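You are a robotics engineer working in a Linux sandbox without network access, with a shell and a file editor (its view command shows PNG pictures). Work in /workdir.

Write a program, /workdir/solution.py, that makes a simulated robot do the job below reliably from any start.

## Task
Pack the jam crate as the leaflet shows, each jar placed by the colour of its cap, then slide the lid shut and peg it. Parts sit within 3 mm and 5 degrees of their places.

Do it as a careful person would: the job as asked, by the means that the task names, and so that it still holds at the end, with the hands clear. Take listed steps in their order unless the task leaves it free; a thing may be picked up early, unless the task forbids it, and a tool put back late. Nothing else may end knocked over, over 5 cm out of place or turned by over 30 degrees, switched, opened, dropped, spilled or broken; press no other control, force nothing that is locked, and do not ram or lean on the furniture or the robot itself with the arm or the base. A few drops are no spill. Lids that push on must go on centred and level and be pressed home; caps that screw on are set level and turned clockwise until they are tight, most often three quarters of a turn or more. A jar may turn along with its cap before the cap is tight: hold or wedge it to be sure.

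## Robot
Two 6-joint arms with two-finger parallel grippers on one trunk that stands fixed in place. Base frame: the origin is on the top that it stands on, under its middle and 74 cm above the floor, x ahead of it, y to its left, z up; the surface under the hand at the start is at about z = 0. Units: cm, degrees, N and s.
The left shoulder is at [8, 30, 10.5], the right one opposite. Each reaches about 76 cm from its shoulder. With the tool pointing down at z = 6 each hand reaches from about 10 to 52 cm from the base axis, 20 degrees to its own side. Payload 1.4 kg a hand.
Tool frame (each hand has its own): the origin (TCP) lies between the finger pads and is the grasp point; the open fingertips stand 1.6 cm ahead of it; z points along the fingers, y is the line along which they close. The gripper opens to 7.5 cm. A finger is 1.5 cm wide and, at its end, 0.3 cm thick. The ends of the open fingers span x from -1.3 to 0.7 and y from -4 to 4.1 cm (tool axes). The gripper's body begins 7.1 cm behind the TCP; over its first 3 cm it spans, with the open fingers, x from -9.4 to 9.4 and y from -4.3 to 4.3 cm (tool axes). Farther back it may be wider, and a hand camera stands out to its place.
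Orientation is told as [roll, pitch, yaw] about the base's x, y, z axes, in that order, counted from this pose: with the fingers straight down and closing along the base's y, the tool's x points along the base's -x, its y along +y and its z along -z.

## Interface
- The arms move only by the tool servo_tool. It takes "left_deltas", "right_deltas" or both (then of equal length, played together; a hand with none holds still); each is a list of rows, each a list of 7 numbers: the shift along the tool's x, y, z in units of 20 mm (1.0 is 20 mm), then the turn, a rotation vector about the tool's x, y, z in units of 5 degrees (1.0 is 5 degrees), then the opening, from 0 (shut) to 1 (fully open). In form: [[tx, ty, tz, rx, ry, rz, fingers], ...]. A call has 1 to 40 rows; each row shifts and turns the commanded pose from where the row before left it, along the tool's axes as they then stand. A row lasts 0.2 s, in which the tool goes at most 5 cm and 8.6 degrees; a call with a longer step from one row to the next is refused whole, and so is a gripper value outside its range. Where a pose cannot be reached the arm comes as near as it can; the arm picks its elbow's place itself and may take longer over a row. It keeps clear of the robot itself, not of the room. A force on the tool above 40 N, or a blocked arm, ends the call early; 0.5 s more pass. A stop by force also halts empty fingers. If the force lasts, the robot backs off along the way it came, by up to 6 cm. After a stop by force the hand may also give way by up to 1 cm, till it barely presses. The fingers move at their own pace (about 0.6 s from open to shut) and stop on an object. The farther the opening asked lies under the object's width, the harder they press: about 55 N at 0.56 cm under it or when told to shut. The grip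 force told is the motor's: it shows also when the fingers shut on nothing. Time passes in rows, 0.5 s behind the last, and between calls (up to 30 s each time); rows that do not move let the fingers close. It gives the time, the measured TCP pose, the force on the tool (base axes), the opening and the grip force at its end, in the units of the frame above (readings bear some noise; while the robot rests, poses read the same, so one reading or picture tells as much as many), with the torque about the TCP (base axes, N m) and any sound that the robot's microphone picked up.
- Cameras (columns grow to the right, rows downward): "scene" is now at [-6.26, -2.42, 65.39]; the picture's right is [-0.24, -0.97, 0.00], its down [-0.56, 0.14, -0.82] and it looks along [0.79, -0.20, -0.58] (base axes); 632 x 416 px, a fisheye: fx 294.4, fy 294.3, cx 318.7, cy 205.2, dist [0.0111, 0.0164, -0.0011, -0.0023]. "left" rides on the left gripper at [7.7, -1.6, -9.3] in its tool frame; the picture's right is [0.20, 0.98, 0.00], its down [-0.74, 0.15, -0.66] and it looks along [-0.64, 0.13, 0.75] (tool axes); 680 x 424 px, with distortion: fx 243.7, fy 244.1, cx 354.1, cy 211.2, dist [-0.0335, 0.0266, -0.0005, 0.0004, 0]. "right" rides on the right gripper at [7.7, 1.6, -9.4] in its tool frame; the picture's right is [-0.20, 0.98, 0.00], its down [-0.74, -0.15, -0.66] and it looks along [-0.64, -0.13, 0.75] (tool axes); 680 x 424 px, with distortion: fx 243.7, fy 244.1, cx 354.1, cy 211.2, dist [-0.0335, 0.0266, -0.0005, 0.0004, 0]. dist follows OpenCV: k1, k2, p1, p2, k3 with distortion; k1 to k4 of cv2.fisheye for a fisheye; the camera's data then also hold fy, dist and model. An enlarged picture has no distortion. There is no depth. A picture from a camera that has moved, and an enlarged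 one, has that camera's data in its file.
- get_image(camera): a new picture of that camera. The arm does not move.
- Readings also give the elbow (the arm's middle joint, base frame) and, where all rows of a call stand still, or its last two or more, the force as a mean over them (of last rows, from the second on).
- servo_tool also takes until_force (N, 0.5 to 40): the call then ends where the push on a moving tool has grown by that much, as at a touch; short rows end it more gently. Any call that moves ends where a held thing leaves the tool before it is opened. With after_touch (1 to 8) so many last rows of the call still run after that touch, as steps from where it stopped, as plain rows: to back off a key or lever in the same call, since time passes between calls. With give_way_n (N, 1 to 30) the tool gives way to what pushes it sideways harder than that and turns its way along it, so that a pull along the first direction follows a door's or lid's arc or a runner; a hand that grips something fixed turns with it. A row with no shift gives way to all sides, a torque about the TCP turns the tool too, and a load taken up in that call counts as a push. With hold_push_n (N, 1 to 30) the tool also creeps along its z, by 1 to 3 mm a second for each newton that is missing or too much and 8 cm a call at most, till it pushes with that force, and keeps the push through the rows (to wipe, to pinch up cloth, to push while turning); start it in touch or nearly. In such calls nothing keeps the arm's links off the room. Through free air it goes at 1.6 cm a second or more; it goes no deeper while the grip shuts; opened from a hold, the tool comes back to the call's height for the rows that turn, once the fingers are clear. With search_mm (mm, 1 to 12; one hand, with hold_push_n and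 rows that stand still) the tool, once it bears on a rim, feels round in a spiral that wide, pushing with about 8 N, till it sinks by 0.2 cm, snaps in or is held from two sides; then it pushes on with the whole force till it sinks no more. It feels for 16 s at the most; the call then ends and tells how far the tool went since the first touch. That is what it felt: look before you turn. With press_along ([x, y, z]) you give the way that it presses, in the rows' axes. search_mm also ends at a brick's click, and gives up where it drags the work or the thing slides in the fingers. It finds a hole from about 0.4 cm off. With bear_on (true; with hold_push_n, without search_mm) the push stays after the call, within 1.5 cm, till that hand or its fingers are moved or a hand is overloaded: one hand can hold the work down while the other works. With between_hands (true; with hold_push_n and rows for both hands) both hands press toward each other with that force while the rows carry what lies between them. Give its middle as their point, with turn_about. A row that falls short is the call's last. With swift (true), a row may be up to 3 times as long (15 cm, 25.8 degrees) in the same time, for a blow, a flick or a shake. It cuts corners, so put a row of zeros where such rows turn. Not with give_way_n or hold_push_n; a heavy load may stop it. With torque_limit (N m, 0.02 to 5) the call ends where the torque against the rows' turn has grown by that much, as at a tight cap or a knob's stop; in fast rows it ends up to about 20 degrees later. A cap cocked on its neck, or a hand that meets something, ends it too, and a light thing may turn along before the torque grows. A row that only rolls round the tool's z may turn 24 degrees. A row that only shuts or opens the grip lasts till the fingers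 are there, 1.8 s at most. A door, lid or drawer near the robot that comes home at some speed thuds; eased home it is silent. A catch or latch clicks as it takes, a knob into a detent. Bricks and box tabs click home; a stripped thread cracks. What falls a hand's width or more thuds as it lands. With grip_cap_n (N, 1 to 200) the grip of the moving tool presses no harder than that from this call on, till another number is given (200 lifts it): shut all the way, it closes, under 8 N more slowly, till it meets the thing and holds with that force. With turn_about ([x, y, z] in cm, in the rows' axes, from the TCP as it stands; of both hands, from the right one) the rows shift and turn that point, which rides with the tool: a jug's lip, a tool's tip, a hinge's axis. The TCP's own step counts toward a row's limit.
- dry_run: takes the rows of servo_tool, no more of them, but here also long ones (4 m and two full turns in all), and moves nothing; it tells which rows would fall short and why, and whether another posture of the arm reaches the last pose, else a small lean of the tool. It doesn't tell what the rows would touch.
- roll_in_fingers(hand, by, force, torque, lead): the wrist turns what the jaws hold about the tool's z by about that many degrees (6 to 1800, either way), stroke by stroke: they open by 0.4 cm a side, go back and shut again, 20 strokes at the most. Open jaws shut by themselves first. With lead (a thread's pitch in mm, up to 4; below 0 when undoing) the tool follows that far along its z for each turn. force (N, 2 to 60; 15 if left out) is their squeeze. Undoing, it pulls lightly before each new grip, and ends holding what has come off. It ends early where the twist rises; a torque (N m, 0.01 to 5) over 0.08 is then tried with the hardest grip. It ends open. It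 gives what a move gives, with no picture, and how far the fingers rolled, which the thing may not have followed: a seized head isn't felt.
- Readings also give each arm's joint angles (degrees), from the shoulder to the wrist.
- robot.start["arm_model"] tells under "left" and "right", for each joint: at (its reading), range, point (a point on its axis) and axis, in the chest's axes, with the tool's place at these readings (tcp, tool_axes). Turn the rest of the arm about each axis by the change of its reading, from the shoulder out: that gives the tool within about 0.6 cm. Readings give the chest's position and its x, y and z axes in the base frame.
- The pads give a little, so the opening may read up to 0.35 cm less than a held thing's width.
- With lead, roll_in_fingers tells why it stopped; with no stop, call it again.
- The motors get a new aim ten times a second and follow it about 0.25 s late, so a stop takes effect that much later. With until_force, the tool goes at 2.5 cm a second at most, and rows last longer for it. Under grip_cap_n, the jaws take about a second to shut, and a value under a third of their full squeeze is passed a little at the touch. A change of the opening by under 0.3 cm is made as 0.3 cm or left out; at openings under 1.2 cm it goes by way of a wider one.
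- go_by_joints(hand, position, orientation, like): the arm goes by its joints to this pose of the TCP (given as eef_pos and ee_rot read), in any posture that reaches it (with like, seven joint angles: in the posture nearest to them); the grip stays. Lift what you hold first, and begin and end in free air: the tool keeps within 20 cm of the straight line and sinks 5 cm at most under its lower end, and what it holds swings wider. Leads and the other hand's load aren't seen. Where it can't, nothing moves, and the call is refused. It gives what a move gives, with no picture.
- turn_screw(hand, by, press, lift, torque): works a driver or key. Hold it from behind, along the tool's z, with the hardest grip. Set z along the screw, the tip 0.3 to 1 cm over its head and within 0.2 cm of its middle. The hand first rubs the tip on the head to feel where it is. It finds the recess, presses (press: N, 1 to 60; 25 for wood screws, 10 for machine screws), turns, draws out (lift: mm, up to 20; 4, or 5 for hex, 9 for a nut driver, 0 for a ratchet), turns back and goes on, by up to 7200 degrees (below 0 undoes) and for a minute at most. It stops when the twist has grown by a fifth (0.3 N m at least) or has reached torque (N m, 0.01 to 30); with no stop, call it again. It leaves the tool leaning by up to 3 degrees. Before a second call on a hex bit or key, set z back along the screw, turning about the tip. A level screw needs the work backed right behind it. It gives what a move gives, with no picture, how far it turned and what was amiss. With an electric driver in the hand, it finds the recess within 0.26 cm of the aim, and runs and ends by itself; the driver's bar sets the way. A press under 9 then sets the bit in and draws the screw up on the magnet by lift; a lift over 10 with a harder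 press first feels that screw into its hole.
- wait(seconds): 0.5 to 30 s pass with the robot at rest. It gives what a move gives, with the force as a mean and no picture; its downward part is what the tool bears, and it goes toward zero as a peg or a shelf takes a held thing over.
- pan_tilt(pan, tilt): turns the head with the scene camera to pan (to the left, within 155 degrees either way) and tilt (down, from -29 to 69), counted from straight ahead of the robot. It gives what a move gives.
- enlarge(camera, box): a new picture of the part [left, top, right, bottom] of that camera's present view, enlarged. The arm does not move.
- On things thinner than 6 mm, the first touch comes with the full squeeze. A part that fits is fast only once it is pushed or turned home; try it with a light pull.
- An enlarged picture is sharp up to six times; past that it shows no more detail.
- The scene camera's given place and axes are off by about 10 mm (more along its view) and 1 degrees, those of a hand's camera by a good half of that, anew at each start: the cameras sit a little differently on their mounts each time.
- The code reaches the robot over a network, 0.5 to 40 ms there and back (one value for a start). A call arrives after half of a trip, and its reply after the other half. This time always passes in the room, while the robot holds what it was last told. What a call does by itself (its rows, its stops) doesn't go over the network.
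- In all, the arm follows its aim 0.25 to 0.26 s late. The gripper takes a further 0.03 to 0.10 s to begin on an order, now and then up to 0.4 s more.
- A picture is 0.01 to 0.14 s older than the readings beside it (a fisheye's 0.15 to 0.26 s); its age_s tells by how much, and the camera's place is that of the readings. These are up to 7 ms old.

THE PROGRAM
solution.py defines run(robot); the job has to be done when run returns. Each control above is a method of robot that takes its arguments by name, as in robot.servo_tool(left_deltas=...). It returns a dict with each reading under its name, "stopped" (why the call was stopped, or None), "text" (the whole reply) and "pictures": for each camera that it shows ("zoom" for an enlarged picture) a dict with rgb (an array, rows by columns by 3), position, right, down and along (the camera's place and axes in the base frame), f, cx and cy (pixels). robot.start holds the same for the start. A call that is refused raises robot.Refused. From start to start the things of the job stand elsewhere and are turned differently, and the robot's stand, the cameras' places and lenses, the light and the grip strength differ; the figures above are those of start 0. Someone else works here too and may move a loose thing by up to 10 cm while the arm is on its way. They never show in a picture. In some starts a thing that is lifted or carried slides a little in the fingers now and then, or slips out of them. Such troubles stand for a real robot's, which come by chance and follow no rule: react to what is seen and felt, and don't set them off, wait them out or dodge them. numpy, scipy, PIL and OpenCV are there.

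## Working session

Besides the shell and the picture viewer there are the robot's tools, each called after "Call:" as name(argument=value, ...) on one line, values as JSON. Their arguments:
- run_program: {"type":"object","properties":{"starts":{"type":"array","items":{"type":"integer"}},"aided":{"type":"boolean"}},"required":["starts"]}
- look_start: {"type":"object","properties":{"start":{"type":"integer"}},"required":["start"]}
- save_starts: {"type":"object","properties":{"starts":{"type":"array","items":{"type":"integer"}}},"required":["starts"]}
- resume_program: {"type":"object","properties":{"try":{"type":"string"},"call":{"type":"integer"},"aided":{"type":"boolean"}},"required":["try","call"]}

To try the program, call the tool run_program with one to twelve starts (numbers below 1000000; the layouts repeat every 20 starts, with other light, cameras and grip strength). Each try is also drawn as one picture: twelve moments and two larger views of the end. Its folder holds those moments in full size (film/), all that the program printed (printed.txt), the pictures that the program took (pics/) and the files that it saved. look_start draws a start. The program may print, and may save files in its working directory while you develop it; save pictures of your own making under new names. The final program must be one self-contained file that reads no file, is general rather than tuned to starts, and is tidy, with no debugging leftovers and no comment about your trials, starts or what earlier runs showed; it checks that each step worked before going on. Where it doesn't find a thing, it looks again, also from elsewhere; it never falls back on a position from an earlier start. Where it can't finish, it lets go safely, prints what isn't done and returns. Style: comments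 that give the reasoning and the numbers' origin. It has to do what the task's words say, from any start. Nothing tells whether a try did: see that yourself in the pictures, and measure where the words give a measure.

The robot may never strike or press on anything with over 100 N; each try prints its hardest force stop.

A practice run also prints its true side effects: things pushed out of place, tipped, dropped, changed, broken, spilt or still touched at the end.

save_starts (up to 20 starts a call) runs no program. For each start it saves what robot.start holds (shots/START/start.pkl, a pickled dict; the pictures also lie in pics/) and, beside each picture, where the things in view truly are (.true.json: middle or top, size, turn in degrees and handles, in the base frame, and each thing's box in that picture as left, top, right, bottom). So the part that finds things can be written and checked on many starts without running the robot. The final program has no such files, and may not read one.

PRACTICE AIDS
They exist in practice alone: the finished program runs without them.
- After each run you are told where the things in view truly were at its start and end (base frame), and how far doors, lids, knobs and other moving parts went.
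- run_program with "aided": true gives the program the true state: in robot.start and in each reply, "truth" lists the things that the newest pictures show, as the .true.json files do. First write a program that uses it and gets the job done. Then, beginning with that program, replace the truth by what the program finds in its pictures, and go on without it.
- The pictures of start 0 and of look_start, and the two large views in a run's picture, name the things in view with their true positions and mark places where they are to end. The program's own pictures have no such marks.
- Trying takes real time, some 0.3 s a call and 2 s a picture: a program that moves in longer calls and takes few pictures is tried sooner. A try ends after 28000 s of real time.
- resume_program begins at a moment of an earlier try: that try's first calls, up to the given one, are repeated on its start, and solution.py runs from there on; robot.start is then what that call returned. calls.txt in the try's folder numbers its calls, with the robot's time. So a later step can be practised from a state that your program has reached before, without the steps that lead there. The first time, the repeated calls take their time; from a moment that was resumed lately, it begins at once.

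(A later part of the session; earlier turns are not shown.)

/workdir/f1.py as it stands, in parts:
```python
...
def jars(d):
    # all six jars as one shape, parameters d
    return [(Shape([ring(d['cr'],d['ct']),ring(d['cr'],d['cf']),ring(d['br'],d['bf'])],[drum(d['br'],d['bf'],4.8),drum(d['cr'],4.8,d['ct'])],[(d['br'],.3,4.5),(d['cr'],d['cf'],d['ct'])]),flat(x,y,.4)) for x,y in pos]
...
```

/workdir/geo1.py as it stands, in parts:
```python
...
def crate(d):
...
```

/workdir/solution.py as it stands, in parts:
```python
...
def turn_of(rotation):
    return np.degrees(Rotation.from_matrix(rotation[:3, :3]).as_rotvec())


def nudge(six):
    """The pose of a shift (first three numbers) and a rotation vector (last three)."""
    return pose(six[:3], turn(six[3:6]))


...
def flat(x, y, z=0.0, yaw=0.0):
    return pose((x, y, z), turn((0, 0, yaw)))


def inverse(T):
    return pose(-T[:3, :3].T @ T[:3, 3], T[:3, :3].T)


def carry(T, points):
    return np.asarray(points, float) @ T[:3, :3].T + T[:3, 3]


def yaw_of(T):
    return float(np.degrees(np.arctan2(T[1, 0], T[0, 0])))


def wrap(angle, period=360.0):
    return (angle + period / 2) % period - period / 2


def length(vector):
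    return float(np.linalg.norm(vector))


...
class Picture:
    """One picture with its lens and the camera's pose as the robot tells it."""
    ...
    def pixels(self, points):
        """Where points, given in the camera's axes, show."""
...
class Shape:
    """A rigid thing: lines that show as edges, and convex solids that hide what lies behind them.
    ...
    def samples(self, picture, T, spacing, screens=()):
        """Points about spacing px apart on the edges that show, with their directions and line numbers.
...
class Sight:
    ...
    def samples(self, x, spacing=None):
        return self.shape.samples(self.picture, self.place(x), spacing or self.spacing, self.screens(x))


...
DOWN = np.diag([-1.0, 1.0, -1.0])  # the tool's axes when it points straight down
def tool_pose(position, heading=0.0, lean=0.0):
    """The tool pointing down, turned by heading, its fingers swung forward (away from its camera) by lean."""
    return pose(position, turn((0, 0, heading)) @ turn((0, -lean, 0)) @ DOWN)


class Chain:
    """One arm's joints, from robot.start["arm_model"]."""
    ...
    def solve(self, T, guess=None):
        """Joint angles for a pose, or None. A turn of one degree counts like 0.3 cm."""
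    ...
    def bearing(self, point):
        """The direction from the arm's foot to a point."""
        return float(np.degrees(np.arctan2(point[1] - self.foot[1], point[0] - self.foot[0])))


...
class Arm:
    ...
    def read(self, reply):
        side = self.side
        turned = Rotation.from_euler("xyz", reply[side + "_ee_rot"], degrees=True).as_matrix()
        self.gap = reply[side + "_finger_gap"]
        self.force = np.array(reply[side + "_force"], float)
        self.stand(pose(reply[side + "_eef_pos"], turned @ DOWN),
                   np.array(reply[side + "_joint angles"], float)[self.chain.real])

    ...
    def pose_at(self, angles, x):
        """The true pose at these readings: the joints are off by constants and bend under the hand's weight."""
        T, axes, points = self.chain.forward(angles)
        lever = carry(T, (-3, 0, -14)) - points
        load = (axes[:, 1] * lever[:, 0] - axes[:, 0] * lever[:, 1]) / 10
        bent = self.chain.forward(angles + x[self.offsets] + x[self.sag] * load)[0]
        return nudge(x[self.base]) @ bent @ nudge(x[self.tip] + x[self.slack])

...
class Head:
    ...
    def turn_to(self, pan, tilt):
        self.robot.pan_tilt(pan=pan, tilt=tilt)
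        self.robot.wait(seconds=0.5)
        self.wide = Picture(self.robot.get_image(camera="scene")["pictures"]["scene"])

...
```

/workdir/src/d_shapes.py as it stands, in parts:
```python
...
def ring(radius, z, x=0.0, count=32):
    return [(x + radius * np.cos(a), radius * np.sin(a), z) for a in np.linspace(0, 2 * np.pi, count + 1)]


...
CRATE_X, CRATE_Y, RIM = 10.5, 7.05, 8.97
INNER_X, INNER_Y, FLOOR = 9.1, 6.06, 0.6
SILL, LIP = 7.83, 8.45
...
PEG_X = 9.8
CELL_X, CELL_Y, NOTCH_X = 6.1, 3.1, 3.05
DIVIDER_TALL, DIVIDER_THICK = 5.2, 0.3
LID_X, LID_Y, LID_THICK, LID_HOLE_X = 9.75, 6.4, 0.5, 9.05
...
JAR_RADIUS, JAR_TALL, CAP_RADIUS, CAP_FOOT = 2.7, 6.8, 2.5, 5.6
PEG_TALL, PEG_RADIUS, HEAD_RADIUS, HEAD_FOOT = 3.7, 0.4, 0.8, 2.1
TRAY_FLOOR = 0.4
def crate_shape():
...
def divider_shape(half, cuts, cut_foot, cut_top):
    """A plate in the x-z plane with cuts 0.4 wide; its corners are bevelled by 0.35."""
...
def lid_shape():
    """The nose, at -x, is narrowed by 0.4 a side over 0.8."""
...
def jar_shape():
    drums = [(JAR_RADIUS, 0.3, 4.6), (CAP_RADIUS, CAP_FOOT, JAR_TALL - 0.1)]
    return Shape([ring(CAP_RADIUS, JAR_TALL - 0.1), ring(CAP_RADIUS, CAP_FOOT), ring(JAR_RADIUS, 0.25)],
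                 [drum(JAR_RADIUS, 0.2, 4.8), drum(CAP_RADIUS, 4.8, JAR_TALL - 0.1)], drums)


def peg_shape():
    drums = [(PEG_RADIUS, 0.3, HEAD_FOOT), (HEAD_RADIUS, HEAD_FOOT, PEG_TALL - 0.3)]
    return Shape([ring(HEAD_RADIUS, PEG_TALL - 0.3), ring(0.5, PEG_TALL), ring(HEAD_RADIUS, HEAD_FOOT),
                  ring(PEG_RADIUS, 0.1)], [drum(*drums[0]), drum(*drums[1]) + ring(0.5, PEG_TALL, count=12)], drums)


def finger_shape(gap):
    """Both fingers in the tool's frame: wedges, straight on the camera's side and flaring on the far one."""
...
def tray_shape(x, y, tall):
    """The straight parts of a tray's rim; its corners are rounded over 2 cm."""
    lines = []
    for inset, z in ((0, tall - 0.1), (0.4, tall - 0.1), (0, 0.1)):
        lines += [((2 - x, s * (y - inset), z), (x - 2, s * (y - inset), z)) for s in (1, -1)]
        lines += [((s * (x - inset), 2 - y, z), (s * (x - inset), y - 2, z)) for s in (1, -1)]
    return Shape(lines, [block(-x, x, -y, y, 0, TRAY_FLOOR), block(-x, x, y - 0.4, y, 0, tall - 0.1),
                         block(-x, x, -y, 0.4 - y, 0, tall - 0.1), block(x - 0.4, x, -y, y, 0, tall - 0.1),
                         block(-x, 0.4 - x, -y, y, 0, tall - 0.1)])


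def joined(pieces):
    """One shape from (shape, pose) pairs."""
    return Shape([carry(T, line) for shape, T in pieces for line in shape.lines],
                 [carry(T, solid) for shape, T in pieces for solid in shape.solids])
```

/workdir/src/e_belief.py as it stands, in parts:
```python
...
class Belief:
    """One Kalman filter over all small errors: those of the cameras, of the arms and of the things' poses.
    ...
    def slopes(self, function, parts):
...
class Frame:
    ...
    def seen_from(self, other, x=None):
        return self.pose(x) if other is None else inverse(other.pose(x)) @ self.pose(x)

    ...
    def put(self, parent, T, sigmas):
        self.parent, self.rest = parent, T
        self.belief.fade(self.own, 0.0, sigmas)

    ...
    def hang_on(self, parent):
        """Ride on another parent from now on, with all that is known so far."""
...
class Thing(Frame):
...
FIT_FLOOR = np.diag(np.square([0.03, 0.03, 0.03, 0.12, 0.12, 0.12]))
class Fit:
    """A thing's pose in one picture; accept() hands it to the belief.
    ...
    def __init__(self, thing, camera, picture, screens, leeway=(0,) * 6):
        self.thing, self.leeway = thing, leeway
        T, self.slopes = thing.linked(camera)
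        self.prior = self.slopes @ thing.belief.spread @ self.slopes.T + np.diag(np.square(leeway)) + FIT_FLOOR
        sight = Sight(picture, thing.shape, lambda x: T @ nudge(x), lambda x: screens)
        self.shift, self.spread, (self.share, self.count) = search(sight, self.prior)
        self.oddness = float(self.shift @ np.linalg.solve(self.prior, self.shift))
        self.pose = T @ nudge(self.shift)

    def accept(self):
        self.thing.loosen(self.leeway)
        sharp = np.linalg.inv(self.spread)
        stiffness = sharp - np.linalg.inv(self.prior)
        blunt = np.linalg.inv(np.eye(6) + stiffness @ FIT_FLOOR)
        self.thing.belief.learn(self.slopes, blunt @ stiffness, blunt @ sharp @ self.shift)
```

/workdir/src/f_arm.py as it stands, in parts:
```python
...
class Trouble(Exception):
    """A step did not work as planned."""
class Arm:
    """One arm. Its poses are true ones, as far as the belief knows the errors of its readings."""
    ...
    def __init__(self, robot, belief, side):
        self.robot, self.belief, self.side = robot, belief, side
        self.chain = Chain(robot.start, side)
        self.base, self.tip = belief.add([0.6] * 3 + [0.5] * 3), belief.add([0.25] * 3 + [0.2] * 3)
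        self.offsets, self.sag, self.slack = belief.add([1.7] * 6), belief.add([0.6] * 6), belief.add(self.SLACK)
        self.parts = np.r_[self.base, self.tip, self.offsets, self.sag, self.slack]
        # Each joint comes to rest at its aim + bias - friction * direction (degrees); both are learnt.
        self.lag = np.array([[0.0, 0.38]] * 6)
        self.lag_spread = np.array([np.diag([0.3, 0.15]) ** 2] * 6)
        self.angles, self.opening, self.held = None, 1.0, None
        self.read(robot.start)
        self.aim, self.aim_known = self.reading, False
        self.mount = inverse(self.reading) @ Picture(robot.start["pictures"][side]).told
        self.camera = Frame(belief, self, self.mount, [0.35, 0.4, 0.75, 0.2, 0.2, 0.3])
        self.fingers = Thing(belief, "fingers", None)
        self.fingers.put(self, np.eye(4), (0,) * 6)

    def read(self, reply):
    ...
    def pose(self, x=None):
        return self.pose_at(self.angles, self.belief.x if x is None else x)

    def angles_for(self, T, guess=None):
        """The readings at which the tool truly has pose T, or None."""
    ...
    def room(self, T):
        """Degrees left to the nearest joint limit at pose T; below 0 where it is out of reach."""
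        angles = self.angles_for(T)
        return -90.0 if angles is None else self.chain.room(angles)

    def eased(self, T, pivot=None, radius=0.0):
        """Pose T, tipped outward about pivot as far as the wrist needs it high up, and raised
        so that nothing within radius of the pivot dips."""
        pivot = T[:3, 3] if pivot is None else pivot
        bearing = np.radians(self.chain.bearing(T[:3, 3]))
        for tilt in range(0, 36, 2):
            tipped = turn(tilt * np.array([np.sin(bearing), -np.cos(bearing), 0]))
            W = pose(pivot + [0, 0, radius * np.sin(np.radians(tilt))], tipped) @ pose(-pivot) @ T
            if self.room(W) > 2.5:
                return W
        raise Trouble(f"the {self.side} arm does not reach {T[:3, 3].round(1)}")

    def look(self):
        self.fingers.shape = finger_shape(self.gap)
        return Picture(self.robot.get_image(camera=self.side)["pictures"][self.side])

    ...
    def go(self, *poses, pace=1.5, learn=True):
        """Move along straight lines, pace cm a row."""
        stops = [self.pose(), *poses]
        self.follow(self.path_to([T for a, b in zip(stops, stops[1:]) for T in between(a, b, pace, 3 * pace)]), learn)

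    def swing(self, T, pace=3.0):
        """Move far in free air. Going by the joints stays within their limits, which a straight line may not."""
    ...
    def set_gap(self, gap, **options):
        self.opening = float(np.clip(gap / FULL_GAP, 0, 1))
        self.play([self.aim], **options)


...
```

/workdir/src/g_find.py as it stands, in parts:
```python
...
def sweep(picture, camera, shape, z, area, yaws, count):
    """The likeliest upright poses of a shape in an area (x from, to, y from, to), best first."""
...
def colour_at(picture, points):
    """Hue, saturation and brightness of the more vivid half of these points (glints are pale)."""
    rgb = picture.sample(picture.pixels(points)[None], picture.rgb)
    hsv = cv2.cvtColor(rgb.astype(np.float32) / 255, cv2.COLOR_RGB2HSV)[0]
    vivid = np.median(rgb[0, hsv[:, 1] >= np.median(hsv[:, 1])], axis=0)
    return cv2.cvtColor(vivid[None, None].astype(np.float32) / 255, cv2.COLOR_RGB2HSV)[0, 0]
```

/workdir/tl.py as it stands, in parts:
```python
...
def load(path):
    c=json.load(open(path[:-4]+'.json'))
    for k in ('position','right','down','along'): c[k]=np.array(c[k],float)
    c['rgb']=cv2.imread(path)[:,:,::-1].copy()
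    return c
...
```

View /workdir/m.png

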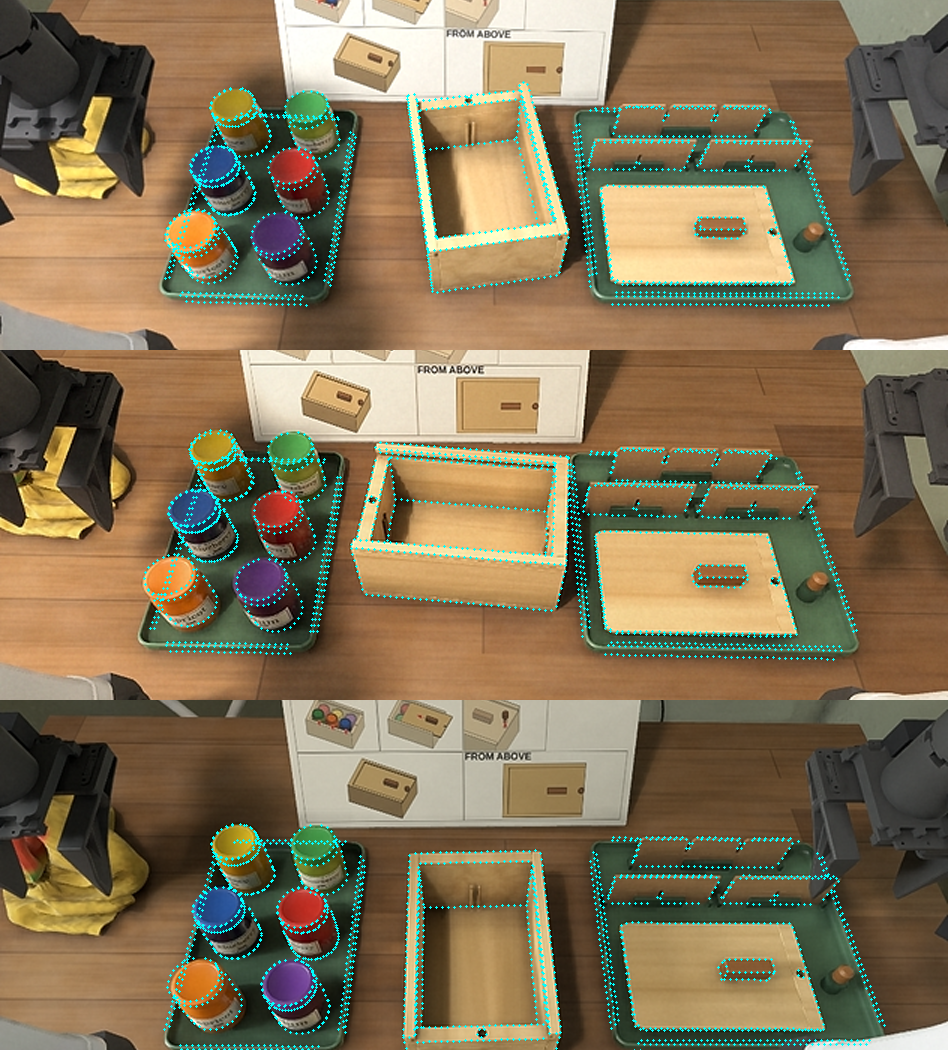

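```bash
cd /workdir && python3 - <<'EOF'
s=open('src/d_shapes.py').read()
s=s.replace("for inset, z in ((0, tall - 0.1), (0.4, tall - 0.1), (0, 0.1)):","z = tall - 0.1\n    for inset in (0, 0.4):")
s=s.replace("return Shape([ring(CAP_RADIUS, JAR_TALL - 0.1), ring(CAP_RADIUS, CAP_FOOT), ring(JAR_RADIUS, 0.25)],","return Shape([ring(CAP_RADIUS, JAR_TALL - 0.1), ring(2.08, JAR_TALL - 0.03), ring(CAP_RADIUS, CAP_FOOT),\n                  ring(JAR_RADIUS, 0.25)],")
open('src/d_shapes.py','w').write(s)
s=open('src/e_belief.py').read()
s=s.replace('''        self.prior = self.slopes @ thing.belief.spread @ self.slopes.T + np.diag(np.square(leeway)) + FIT_FLOOR
''','''        self.prior = self.slopes @ thing.belief.spread @ self.slopes.T + np.diag(np.square(leeway)) + FIT_FLOOR
        # An outline that shows half a pixel too wide makes a small thing seem nearer.
        eye = inverse(T)[:3, 3] - thing.shape.corners.mean(0)
        blur = np.r_[eye, 0, 0, 0] * (0.03 + 0.5 * length(eye) / picture.focus[0]) / np.ptp(thing.shape.corners, axis=0).max()
        self.floor = FIT_FLOOR + np.outer(blur, blur)
''')
s=s.replace("stiffness @ FIT_FLOOR","stiffness @ self.floor")
open('src/e_belief.py','w').write(s)
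EOF
cat > src/h_job.py <<'EOF'


# ---------------------------------------------------------------- the job

# The leaflet's cells, as (cell along the crate from its closed end, side): with the open end
# to the right, red, yellow and purple go into the far row and then green, orange and blue into the near one.
CELLS = {"red": (-1, 1), "yellow": (0, 1), "purple": (1, 1), "green": (-1, -1), "orange": (0, -1), "blue": (1, -1)}
CAP_HUES = {"red": 4, "yellow": 47, "purple": 275, "green": 121, "orange": 29, "blue": 218}

UPRIGHT = np.array([1.0, 1.0, 0.03, 0.1, 0.1, 3.0])  # sigmas of a thing that stands about where it is thought
WORK_YAW = -90.0  # the crate is packed with its open end toward the parts tray, where the lid has room
CLEAR_Z = 10.2  # carried things pass at this height, over the crate's rim and the jars


class Lost(Trouble):
    """A thing is not where it was believed to be."""


class Part(Thing):
    """A thing to be fitted: by which arm, how it is gripped and where it belongs in the crate."""

    def __init__(self, belief, name, shape, arm, grip, width, opening, place, holder=None):
        super().__init__(belief, name, shape)
        self.arm, self.grip, self.width, self.opening = arm, grip, width, opening
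        self.place, self.holder, self.fitted = place, holder, False


def grip_pose(x, tip_z, lean, heading=180.0):
    """The tool in a thing's frame, with the middle of its fingertips at x and tip_z."""
    T = tool_pose((x, 0, tip_z), heading, lean)
    return T @ pose((-0.15, 0, -1.6))


class Job:
    def __init__(self, robot):
        belief = self.belief = Belief()
        self.head = Head(robot, belief)
        self.right, self.left = right, left = Arm(robot, belief, "right"), Arm(robot, belief, "left")
        self.crate = Thing(belief, "crate", crate_shape())
        self.parts_tray = Thing(belief, "parts tray", tray_shape(14, 13.5, 2.2))
        self.jar_tray = Thing(belief, "jar tray", tray_shape(9, 13.5, 1.6))
        self.long = Part(belief, "long divider", divider_shape(9, (-NOTCH_X, NOTCH_X), 2.6, DIVIDER_TALL), right,
                         grip_pose(0, DIVIDER_TALL - 2.0, 15), DIVIDER_THICK, 2.4,
                         flat(0, 0, FLOOR), flat(0, 10.5, TRAY_FLOOR))
        # A short divider is gripped off its middle, where the long one will cross it.
        self.shorts = [Part(belief, f"short divider {n + 1}", divider_shape(5.95, (0,), 0, 2.6), right,
                            grip_pose(2.1, DIVIDER_TALL - 1.8, 20), DIVIDER_THICK, 2.0,
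                            flat(side * NOTCH_X, 0, FLOOR, -90), flat(side * 6.8, 5.0, TRAY_FLOOR))
                       for n, side in enumerate((-1, 1))]
        self.jars = [Part(belief, f"{colour} jar", jar_shape(), left, grip_pose(0, JAR_TALL - 1.1, 20, 0),
                          2 * CAP_RADIUS, 6.6, flat(along * CELL_X, side * CELL_Y, FLOOR, 90))
                     for colour, (along, side) in CELLS.items()]
        self.lid = Part(belief, "lid", lid_shape(), right, grip_pose(1.8, LID_THICK + 0.45, 15), 1.56, 4.0,
                        flat(CRATE_X - LID_X, 0, SILL + 0.02), flat(-2.2, -5.5, 1.8))
        self.peg = Part(belief, "peg", peg_shape(), right, grip_pose(0, PEG_TALL - 1.25, 15), 2 * HEAD_RADIUS, 4.0,
                        flat(PEG_X, 0, SILL + LID_THICK - HEAD_FOOT), flat(10.8, -6.0, TRAY_FLOOR))
        self.kit = [self.long, *self.shorts, self.lid, self.peg]
        self.things = [self.crate, self.parts_tray, self.jar_tray, *self.kit, *self.jars]
        for arm in (right, left):
            arm.fingers.shape = finger_shape(arm.gap)
            self.match(arm.fingers, arm.camera, Picture(robot.start["pictures"][arm.side]))

    # ------------------------------------------------------------ looking

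    def screens(self, camera, thing):
        others = [t for t in self.things + [self.right.fingers, self.left.fingers]
                  if t is not thing and t.rest is not None and t.shape is not None]
        return [(t.shape, t.seen_from(camera), 0.1 if t.name == "fingers" else 0.03) for t in others]

    def fit(self, thing, camera, picture, leeway=(0,) * 6):
        return Fit(thing, camera, picture, self.screens(camera, thing), leeway)

    def match(self, thing, camera, picture, leeway=(0,) * 6):
        """Correct the belief by how a thing shows in a picture. Tells whether it was seen."""
        fit = self.fit(thing, camera, picture, leeway)
        if fit.count < 12 or fit.share < 0.62 or fit.oddness > 35:
            return False
        fit.accept()
        return True

    def see(self, arm, *needed, aids=()):
        """Take a picture with a hand's camera; aids are further things that help to place that camera."""
        picture = arm.look()
        for other in (self.right, self.left):
            other.fingers.shape = finger_shape(other.gap)
        for thing in aids:
            self.match(thing, arm.camera, picture)
        for thing in needed:
            if not self.match(thing, arm.camera, picture):
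                raise Lost(f"the {thing.name} is not where it should be")

    def park(self, arm):
        arm.swing(arm.eased(tool_pose((25, 39 if arm is self.left else -39, 17), 0, 10)))

    def find(self, thing, overview, z, area, yaws):
        """Search an area in the head's overview, then make sure in a close picture."""
        guesses = []
        for T in sweep(overview, self.head.camera.pose(), thing.shape, z, area, yaws, 4):
            thing.put(None, T, UPRIGHT)
            guesses.append((self.fit(thing, self.head.camera, overview).share, T))
        T = max(guesses, key=lambda guess: guess[0])[1]
        picture = self.head.look(T[:2, 3], 3 + np.linalg.norm(thing.shape.corners[:, :2], axis=1).max())
        shares = []
        for flip in (0, 180):
            thing.put(None, T @ flat(0, 0, 0, flip), UPRIGHT)
            shares.append(self.fit(thing, self.head.camera, picture).share)
        thing.put(None, T @ flat(0, 0, 0, 180 * int(np.argmax(shares))), UPRIGHT)
        if not self.match(thing, self.head.camera, picture):
            thing.rest = None
            raise Lost(f"the {thing.name} is not to be seen")
        return picture

    def survey(self):
        """With both hands out of the way, find everything from the head."""
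        self.park(self.right)
        self.park(self.left)
        self.head.turn_to(0, 58)
        overview = self.head.look((32, 0), 45)
        self.find(self.crate, overview, 0, (18, 42, -12, 18), range(0, 360, 5))
        rim = self.parts_tray.shape
        self.parts_tray.shape = joined([(rim, np.eye(4))] + [(part.shape, part.holder) for part in self.kit])
        try:
            picture = self.find(self.parts_tray, overview, 0, (20, 44, -40, -10), range(0, 360, 4))
        finally:
            self.parts_tray.shape = rim
        for part in self.kit:
            part.put(self.parts_tray, part.holder, [0.12, 0.08, 0.03, 0.5, 0.1, 0.5])
        for part in self.kit:
            self.match(part, self.head.camera, picture)
        self.find(self.jar_tray, overview, 0, (20, 44, 12, 38), range(0, 180, 4))
        self.find_jars(self.head.look(self.jar_tray.pose()[:2, 3], 20), self.jars)

    def find_jars(self, picture, jars):
        """Find all jar-like outlines and give each jar the one whose cap has its colour."""
        camera, probe = self.head.camera, jars[0]
        x, y = self.jar_tray.pose()[:2, 3]
        cap = np.array([point for radius in (0.5, 1.2, 1.8, 2.2) for point in ring(radius, JAR_TALL, count=12)])
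        for jar in jars:
            jar.rest = None
        spots = []
        for T in sweep(picture, camera.pose(), probe.shape, TRAY_FLOOR, (x - 18, x + 18, y - 18, y + 18), [0], 16):
            probe.put(None, T, [0.5, 0.5, 0.03, 0.1, 0.1, 0.01])
            fit = self.fit(probe, camera, picture)
            spots.append((T, fit.share, colour_at(picture, carry(fit.pose, cap))))
        probe.rest = None
        costs = np.array([[abs(wrap(hue - CAP_HUES[jar.name.split()[0]])) / 25 + 4 * (1 - share) + 5 * max(0, 0.45 - vivid)
                           for _, share, (hue, vivid, _) in spots] for jar in jars])
        for row, column in zip(*linear_sum_assignment(costs)):
            if costs[row, column] > 2.2:
                raise Lost(f"the {jars[row].name} is not to be seen")
            jars[row].put(None, spots[column][0], [0.6, 0.6, 0.03, 0.1, 0.1, 0.01])
        for jar in jars:
            self.match(jar, camera, picture)

    # ------------------------------------------------------------ bringing the crate round

    def work_place(self):
        """Where the crate can turn freely between the trays, near enough for both hands."""
        def free(point):
            gaps = [length(point) - 5.5]
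            for thing in self.things:
                if thing is not self.crate and thing.parent is None and thing.rest is not None:
                    local = carry(inverse(thing.pose()), (*point, 0))[:2]
                    gaps.append(length(np.maximum(np.abs(local) - np.abs(thing.shape.corners[:, :2]).max(0), 0)))
            return min(gaps) - np.hypot(CRATE_X, CRATE_Y)
        points = [np.array([x, y]) for x in np.arange(19, 27, 0.5) for y in np.arange(-5, 9, 0.25)]
        return max(points, key=lambda point: min(free(point), 1.5) - 0.05 * length(point - (22, 2.5)))

    def drag_plan(self, place):
        """The arm, the grip on a wall and the crate's poses that bring it farthest toward its work pose."""
        start = self.crate.pose()
        yaw, spin = yaw_of(start), wrap(WORK_YAW - yaw_of(start))
        wall_y, wall_x = (CRATE_Y + INNER_Y) / 2, (CRATE_X + INNER_X) / 2
        walls = [flat(0, wall_y), flat(0, -wall_y), flat(-wall_x, 0, 0, 90)]
        for share in (1, 0.6, 0.3, 0):
            steps = int(np.ceil(abs(share * spin) / 20))
            poses = [flat(*start[:2, 3], 0, yaw), flat(*place, 0, yaw)]
            poses += [flat(*place, 0, yaw + share * spin * (k + 1) / steps) for k in range(steps)]
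            plans = []
            for arm in (self.right, self.left):
                for wall in walls:
                    for heading in (0, 180):
                        grip = wall @ grip_pose(0, RIM - 2.6, 12, heading)
                        tools = [pose((0, 0, 4)) @ poses[0] @ grip] + [T @ grip for T in poses] + [pose((0, 0, 4)) @ poses[-1] @ grip]
                        # The hand's camera stands out 10 cm and must not meet the head's pole.
                        if min(length(carry(T, (9, 0, -9))[:2]) for T in tools) > 9.5:
                            plans.append((arm.room_along(tools), arm, grip, poses))
            best = max(plans, key=lambda plan: plan[0], default=(0,))
            if best[0] > 4:
                return best[1:]
        raise Trouble("no grip on the crate is in reach")

    def bring_crate(self):
        for _ in range(4):
            place = self.work_place()
            now = self.crate.pose()
            if length(now[:2, 3] - place) < 1.5 and abs(wrap(yaw_of(now) - WORK_YAW)) < 4:
                return
            arm, grip, poses = self.drag_plan(place)
            self.view_crate(arm)
            arm.set_gap(3.2)
            arm.swing(arm.eased(pose((0, 0, 7)) @ self.crate.pose() @ grip))
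            self.see(arm, self.crate)
            arm.go(arm.eased(pose((0, 0, 3.8)) @ self.crate.pose() @ grip))
            self.see(arm, self.crate)
            arm.go(self.crate.pose() @ grip, pace=1.0)
            arm.set_gap(0)
            if not 0.6 < arm.gap < 1.7:
                raise Lost("the fingers missed the crate's wall")
            self.crate.hang_on(arm)
            arm.go(*[T @ grip for T in poses[1:]], pace=1.2, learn=False)
            now = self.crate.pose()
            self.crate.put(None, flat(*now[:2, 3], 0, yaw_of(now)), UPRIGHT * [0.5, 0.5, 1, 1, 1, 1])
            arm.set_gap(3.2)
            arm.go(arm.eased(pose((0, 0, 4)) @ arm.pose()), arm.eased(pose((0, 0, 7)) @ arm.pose()))
            self.see(arm, self.crate)
            self.view_crate(arm)
            self.park(arm)
        raise Trouble("the crate does not come round")

    def view_crate(self, arm):
        """Look at the whole crate from the arm's own side."""
        centre = self.crate.pose()[:3, 3]
        heading = arm.chain.bearing(centre)
        arm.opening = 1.0
        arm.swing(arm.eased(flat(*centre[:2], 0, heading) @ tool_pose((-7, 0, 18), 0, 15)))
        self.see(arm, self.crate)
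EOF
python3 - <<'EOF'
s=open('/workdir/src/f_arm.py').read()
s=s.replace('''    def eased(self''','''    def room_along(self, poses):
        """The least room to a joint limit on the way through these poses."""
        angles, least = None, 90.0
        for T in poses:
            angles = self.angles_for(T, angles)
            if angles is None or self.chain.room(angles) < 0:
                return -90.0
            least = min(least, self.chain.room(angles))
        return least

    def eased(self''')
open('/workdir/src/f_arm.py','w').write(s)
EOF
cat > debug.py <<'EOF'


# ---- development aids
import pickle, time as _time, os as _os
np.set_printoptions(precision=2, suppress=True, linewidth=200)
LOGF = open('log.txt', 'w')
def log(*a): print(*a, file=LOGF, flush=True)
class Spy:
    def __init__(s, robot): s._r, s.n, s.start, s.Refused, s.truth, s.replies, s.t = robot, 0, robot.start, robot.Refused, {}, [], 0
    def __getattr__(s, name):
        def call(**kw):
            r = getattr(s._r, name)(**kw); s.n += 1; s.t = r.get('time', s.t)
            if r.get('stopped'): log(s.n, 'STOPPED', r['stopped'])
            extra = [l for l in r['text'].split('\n') if any(w in l for w in ('sound', 'heard', 'thud', 'click', 'out of reach', 'microphone'))]
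            if extra: log(s.n, 'TEXT', extra)
            if 'pictures' in r and r['pictures']: s.last_truth = r.get('truth')
            s.replies.append((name, {k: v for k, v in r.items() if k != 'pictures'}))
            return r
        return call
NAMES = {'crate': 'jam crate', 'red jar': 'strawberry', 'yellow jar': 'quince', 'purple jar': 'plum', 'green jar': 'gooseberry', 'orange jar': 'apricot', 'blue jar': 'blueberry', 'lid': 'sliding lid', 'peg': 'lid peg', 'long divider': 'long div', 'short divider 1': 'short div', 'short divider 2': 'short div'}
def true_of(thing):
    tr = getattr(SPY, 'last_truth', None)
    if isinstance(tr, dict): tr = tr.get('things')
    c = [t for t in (tr or []) if NAMES.get(thing.name, '?') in t['name'] and 'leaflet' not in t['name']]
    mid = carry(thing.pose(), (thing.shape.corners.min(0) + thing.shape.corners.max(0)) / 2)
    return min(c, key=lambda t: length(np.array(t['centre']) - mid), default=None), mid
_Fit_init, _Fit_accept = Fit.__init__, Fit.accept
DRAWN = {}
def _init(self, thing, camera, picture, screens, leeway=(0,) * 6, **kw):
    t = _time.time(); _Fit_init(self, thing, camera, picture, screens, leeway, **kw)
    log(f'{SPY.n:4d} fit {thing.name:16s} share {self.share:.2f} n {self.count:3d} odd {self.oddness:5.1f} shift', self.shift, f'{_time.time() - t:.1f}s')
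    self._pic, self._screens = picture, screens
def _accept(self):
    _Fit_accept(self); p = self._pic
    if not hasattr(p, 'drawn'): p.drawn = cv2.resize(p.rgb[:, :, ::-1].copy(), None, fx=1.5, fy=1.5, interpolation=cv2.INTER_CUBIC); p.number = SPY.n
    P, _, _ = self.thing.shape.samples(p, self.pose, 4, self._screens)
    for u in (p.pixels(carry(self.pose, P)) + .5) * 1.5 - .5: cv2.circle(p.drawn, (int(round(u[0])), int(round(u[1]))), 1, (255, 255, 0), -1)
    cv2.imwrite(f'ov_{p.number:03d}.jpg', p.drawn)
    t, mid = true_of(self.thing)
    if t is not None and JOB:
        c, _ = true_of(JOB[0].crate); rel = ''
        if c is not None and self.thing is not JOB[0].crate and JOB[0].crate.rest is not None:
            mine = carry(inverse(JOB[0].crate.pose()), mid); C = flat(*c['centre'][:2], 0, c['yaw'])
            rel = f"in crate {mine} true {carry(inverse(C), t['centre'])} yaw {t.get('yaw')} tilt {t.get('tilt')}"
        log('         ok: world err', mid - t['centre'], f"yaw err {wrap(yaw_of(self.thing.pose()) - (t.get('yaw') or 0), 180):.1f}", rel)
Fit.__init__, Fit.accept = _init, _accept
JOB = []
def _trace(cls, name):
    f = getattr(cls, name)
    def g(self, *a, **k):
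        log(f'{SPY.n:4d} t={SPY.t:.0f} >', name, *[getattr(x, 'name', getattr(x, 'side', '')) for x in a]); return f(self, *a, **k)
    setattr(cls, name, g)
for _n in 'survey bring_crate view_crate pick fit_divider fit_jar fit_lid fit_peg recover sink let_go'.split():
    if hasattr(Job, _n): _trace(Job, _n)
_go = Arm.go
def _g(self, *poses, **k):
    _go(self, *poses, **k); T = self.pose(); W = poses[-1]
    log(f'{SPY.n:4d} go {self.side}', W[:3, 3], 'miss', T[:3, 3] - W[:3, 3], turn_of(T @ inverse(W)), 'F', self.force, 'gap', self.gap)
Arm.go = _g
_Job_init = Job.__init__
def _ji(self, robot): _Job_init(self, robot); JOB.append(self)
Job.__init__ = _ji
_run = run
def run(robot):
    global SPY
    SPY = Spy(robot); t = _time.time()
    try: _run(SPY)
    finally:
        log('real time', round(_time.time() - t)); pickle.dump(SPY.replies, open('replies.pkl', 'wb'))
EOF
cat > e3.py <<'EOF'

def run(robot):
    j=Job(robot); j.survey(); j.bring_crate(); print(j.crate.pose()[:3,3],yaw_of(j.crate.pose()))
EOF
cat src/*.py e3.py debug.py > solution.py
```

```text
(no output)
```

Call:
run_program(starts=[16], aided=true)

```text
start 16: the program crashed; ended at 0 s after 0 calls; force stops 0; side effects: none; picture: runs/010_start16/film.png
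truly, at the start (base frame, cm): jam crate middle [33.0, 1.6, 4.5], turned 85.0 degrees; long divider middle [44.0, -25.0, 3.0], turned -90.0 degrees; short divider middle [38.5, -18.2, 3.0], turned -90.0 degrees; short divider middle [38.5, -31.8, 3.0], turned -90.0 degrees; strawberry jam jar middle [33.0, 21.6, 3.8], turned -125.0 degrees; quince jam jar middle [41.8, 30.4, 3.8], turned -111.0 degrees; plum jam jar middle [24.2, 21.6, 3.8], turned -97.0 degrees; gooseberry jam jar middle [41.8, 21.6, 3.8], turned -83.0 degrees; apricot jam jar middle [24.2, 30.4, 3.8], turned -69.0 degrees; blueberry jam jar middle [33.0, 30.4, 3.8], turned -55.0 degrees; sliding lid middle [28.0, -22.8, 3.0], turned -90.0 degrees; lid peg middle [27.5, -35.8, 2.3], turned -90.0 degrees; green tray middle [33.0, 26.0, 0.8], turned -90.0 degrees; green tray middle [33.5, -25.0, 1.1], turned -90.0 degrees; yellow t-shirt middle [43.7, 53.6, 3.4], its own corners (two of the hem, then the upper outer ends) [[43.7, 46.7, 0.2], [43.7, 52.4, 0.1], [53.0, 56.5, 0.1], [35.5, 47.7, 0.5]], the middle of its top edge [44.2, 62.7, 0.2], 21% lying open; jam crate leaflet middle [59.1, 8.2, 13.3], turned -89.0 degrees
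truly, at the end (base frame, cm): jam crate middle [33.0, 1.6, 4.5], turned 85.0 degrees; long divider middle [44.0, -25.0, 3.0], turned -90.0 degrees; short divider middle [38.5, -18.2, 3.0], turned -90.0 degrees; short divider middle [38.5, -31.8, 3.0], turned -90.0 degrees; strawberry jam jar middle [33.0, 21.6, 3.8], turned -125.0 degrees; quince jam jar middle [41.8, 30.4, 3.8], turned -111.0 degrees; plum jam jar middle [24.2, 21.6, 3.8], turned -97.0 degrees; gooseberry jam jar middle [41.8, 21.6, 3.8], turned -83.0 degrees; apricot jam jar middle [24.2, 30.4, 3.8], turned -69.0 degrees; blueberry jam jar middle [33.0, 30.4, 3.8], turned -55.0 degrees; sliding lid middle [28.0, -22.8, 3.0], turned -90.0 degrees; lid peg middle [27.5, -35.8, 2.3], turned -90.0 degrees; green tray middle [33.0, 26.0, 0.8], turned -90.0 degrees; green tray middle [33.5, -25.0, 1.1], turned -90.0 degrees; yellow t-shirt middle [43.7, 53.6, 3.4], its own corners (two of the hem, then the upper outer ends) [[43.7, 46.7, 0.2], [43.7, 52.4, 0.1], [53.0, 56.5, 0.1], [35.5, 47.7, 0.5]], the middle of its top edge [44.2, 62.7, 0.2], 21% lying open; jam crate leaflet middle [59.1, 8.2, 13.3], turned -89.0 degrees
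Traceback (most recent call last):
  File "solution.py", line 1202, in run
    try: _run(SPY)
         ~~~~^^^^^
  File "solution.py", line 1135, in run
    j=Job(robot); j.survey(); j.bring_crate(); print(j.crate.pose()[:3,3],yaw_of(j.crate.pose()))
  File "solution.py", line 1196, in _ji
    def _ji(self, robot): _Job_init(self, robot); JOB.append(self)
                          ~~~~~~~~~^^^^^^^^^^^^^
  File "solution.py", line 966, in __init__
    self.match(arm.fingers, arm.camera, Picture(robot.start["pictures"][arm.side]))
    ~~~~~~~~~~^^^^^^^^^^^^^^^^^^^^^^^^^^^^^^^^^^^^^^^^^^^^^^^^^^^^^^^^^^^^^^^^^^^^^
  File "solution.py", line 983, in match
    fit.accept()
    ~~~~~~~~~~^^
  File "solution.py", line 1174, in _accept
    t, mid = true_of(self.thing)
             ~~~~~~~^^^^^^^^^^^^
  File "solution.py", line 1159, in true_of
    c = [t for t in (tr or []) if NAMES.get(thing.name, '?') in t['name'] and 'leaflet' not in t['name']]
                     ^^^^^^^^
TypeError: 'function' object is not iterable
```

```bash
cd /workdir && sed -i "s/    def __init__(s, robot): s._r, s.n,/    last_truth = None\n    def __init__(s, robot): s._r, s.n,/" debug.py && cat > mock.py <<'EOF'
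"""Kinematic smoke test: perfect arms, fits that confirm the belief. usage: mock.py layouts.."""
import sys,pickle,json,os,traceback,time
import numpy as np
src=open('/workdir/solution.py').read()
os.makedirs('/tmp/mock',exist_ok=True); os.chdir('/tmp/mock')
G={}; exec(compile(src,'/workdir/solution.py','exec'),G); globals().update({k:v for k,v in G.items() if not k.startswith('__')})
def fake_search(sight,spread,**k):
    n=len(sight.samples(np.zeros(6))[0])
    return np.zeros(6),np.linalg.inv(np.linalg.inv(spread)+np.eye(6)*100),(1.0,n)
G['search']=fake_search
def fake_sweep(picture,camera,shape,z,area,yaws,count):
    ext=np.ptp(shape.corners,axis=0)
    if abs(ext[0]-5.4)<.3: return [flat(*t['centre'][:2],z) for t in TR if 'jam jar' in t['name']]
    t=min([t for t in TR if t.get('size') and 'divider' not in t['name']],key=lambda t:abs(np.array(t['size'][:2])-ext[:2]).sum())
    if G['JOB'] and t['name']=='jam crate' and hasattr(G['JOB'][-1],'_crate'): return [G['JOB'][-1]._crate]
    return [flat(*t['centre'][:2],z,t['yaw'])]
G['sweep']=fake_sweep
HUE=dict(strawberry=4,quince=47,plum=275,gooseberry=121,apricot=29,blueberry=218)
def fake_colour(picture,points):
    p=carry(picture.told,points.mean(0)); J=G['JOB'][-1]
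    if abs(p[1])<12:
        j=min(J.jars,key=lambda j:length(j.pose()[:2,3]-p[:2])); return np.array([CAP_HUES[j.name.split()[0]],.8,.7])
    t=min([t for t in TR if 'jam jar' in t['name']],key=lambda t:length(np.array(t['centre'])-p)); return np.array([HUE[t['name'].split()[0]],.8,.7])
G['colour_at']=fake_colour
class Refused(Exception): pass
class Robot:
    Refused=Refused
    def __init__(s,n):
        s.start=pickle.load(open(f'/workdir/shots/{n}/start.pkl','rb')); s.ch={k:Chain(s.start,k) for k in ('left','right')}
        s.q={k:c.rest.copy() for k,c in s.ch.items()}; s.T={k:c.tool for k,c in s.ch.items()}; s.gap=dict(left=7.5,right=7.5); s.t=0; s.calls=0; s.pics=0
        s.scene=json.load(open('/workdir/runs/009_start16/pics/008_scene.json')); s.scene['rgb']=np.zeros((416,632,3),np.uint8)
        s.zoom=json.load(open('/workdir/runs/009_start16/pics/009_zoom.json')); s.zoom['rgb']=np.zeros((632,632,3),np.uint8); s.low=99
    def reply(s):
        r=dict(stopped=None,text='',time=s.t); s.calls+=1
        for k in s.T:
            r[k+'_eef_pos']=s.T[k][:3,3].tolist(); r[k+'_ee_rot']=Rotation.from_matrix(s.T[k][:3,:3]@DOWN).as_euler('xyz',degrees=True).tolist()
            q=np.zeros(7); q[s.ch[k].real]=s.q[k]; r[k+'_joint angles']=q.tolist(); r[k+'_force']=[0,0,0]; r[k+'_finger_gap']=s.gap[k]; r[k+'_finger_force']=0
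        return r
    def to(s,k,T):
        q=s.ch[k].solve(T,s.q[k]); assert q is not None and s.ch[k].room(q)>-.01,('reach',k,T[:3,3],q)
        s.q[k],s.T[k]=q,T
    def servo_tool(s,**kw):
        for k in s.T:
            rows=kw.get(k+'_deltas',[]); assert len(rows)<=40
            for r in rows:
                r=np.array(r); assert length(r[:3])*2<=5.001 and length(r[3:6])*5<=8.6,r
                s.to(k,s.T[k]@nudge(np.r_[r[:3]*2,r[3:6]*5])); s.t+=.2
                w=0
                if G['JOB']:
                    J=G['JOB'][-1]; a=getattr(J,k); tcp=a.pose_at(s.q[k],J.belief.x)[:3,3]
                    if tcp[2]<8.5 and abs(carry(inverse(J.crate.pose()),tcp)[:2]-0).max()>6 and not J.long.fitted and length(tcp[:2]-J.crate.pose()[:2,3])<11: w=1.0
                    for p in J.kit+J.jars:
                        if p.rest is not None and (length((p.pose()@p.grip)[:3,3]-tcp)<(2.5 if 'jar' in p.name else 1.2) or p is a.held): w=p.width
                s.gap[k]=max(r[6]*7.5,w if s.gap[k]>=w-1e-6 else 0)
        s.t+=.5; return s.reply()
    def go_by_joints(s,hand,position,orientation,**k):
        s.to(hand,pose(position,Rotation.from_euler('xyz',orientation,degrees=True).as_matrix()@DOWN)); return s.reply()
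    def pan_tilt(s,**k): return s.reply()
    def wait(s,seconds): s.t+=seconds; return s.reply()
    def get_image(s,camera): s.pics+=1; return dict(text='',pictures={camera:s.scene if camera=='scene' else s.start['pictures'][camera]})
    def enlarge(s,camera,box): s.pics+=1; return dict(text='',pictures={'zoom':s.zoom if camera=='scene' else s.start['pictures'][camera]})
G['Fit'].accept=G['_Fit_accept']
_ai=Arm.__init__
def ai(self,*a): _ai(self,*a); self.lag[:]=0; self.lag_spread*=1e-6
Arm.__init__=ai
for n in map(int,sys.argv[1:]):
    TR=[]
    for f in ('scene','left','right'): TR+=[t for t in json.load(open(f'/workdir/shots/{n}/pics/000_{f}.true.json'))['things'] if not any(t['centre']==u['centre'] for u in TR)]
    G['JOB'].clear(); r=Robot(n); t=time.time()
    try: G['run'](r)
    except Exception: print(''.join(traceback.format_exc().splitlines(True)[-7:]))
    print('layout',n,'robot time',round(r.t),'calls',r.calls,'pics',r.pics,'cpu',round(time.time()-t))
EOF
cat src/*.py e3.py debug.py > solution.py; python3 mock.py 16 4 0 18; grep -v " fit " /tmp/mock/log.txt | head -20
```

```text
[22.  3.  0.] -90.00002240035788
layout 16 robot time 61 calls 28 pics 16 cpu 2
[22.    3.25  0.  ] -90.0000047630422
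layout 4 robot time 35 calls 17 pics 11 cpu 1
[22.5  3.   0. ] -89.99999463965206
layout 0 robot time 30 calls 17 pics 11 cpu 1
[22. -2.  0.] -89.9999953104378
layout 18 robot time 32 calls 17 pics 11 cpu 1
   0 t=0 > survey
  12 t=6 > bring_crate
  12 t=6 > view_crate right
  18 go right [26.45  1.99 11.77] miss [ 0. -0.  0.] [-0. -0.  0.] F [0. 0. 0.] gap 3.2
  20 go right [26.45  1.99  7.97] miss [ 0. -0.  0.] [-0. -0.  0.] F [0. 0. 0.] gap 3.2
  22 go right [18.32  8.43  7.97] miss [ 0. -0. -0.] [-0. -0.  0.] F [0. 0. 0.] gap 0.0
  24 go right [18.32  8.43 14.97] miss [ 0. -0. -0.] [-0. -0.  0.] F [0. 0. 0.] gap 3.2
  25 t=24 > view_crate right
  28 t=31 > view_crate left
  34 go left [18.32  8.43 11.77] miss [-0. -0. -0.] [0. 0. 0.] F [0. 0. 0.] gap 3.2
  36 go left [18.32  8.43  7.97] miss [-0. -0. -0.] [0. 0. 0.] F [0. 0. 0.] gap 3.2
  38 go left [28.55  3.19  7.97] miss [-0. -0. -0.] [0. 0. 0.] F [0. 0. 0.] gap 0.0
  40 go left [28.55  3.19 14.97] miss [-0. -0. -0.] [-0.  0. -0.] F [0. 0. 0.] gap 3.2
  41 t=54 > view_crate left
real time 2
   0 t=0 > survey
  12 t=6 > bring_crate
  12 t=6 > view_crate left
  18 go left [31.59  7.35 11.77] miss [-0.  0. -0.] [0. 0. 0.] F [0. 0. 0.] gap 3.2
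  20 go left [31.59  7.35  7.97] miss [-0. -0. -0.] [0. 0. 0.] F [0. 0. 0.] gap 3.2
```

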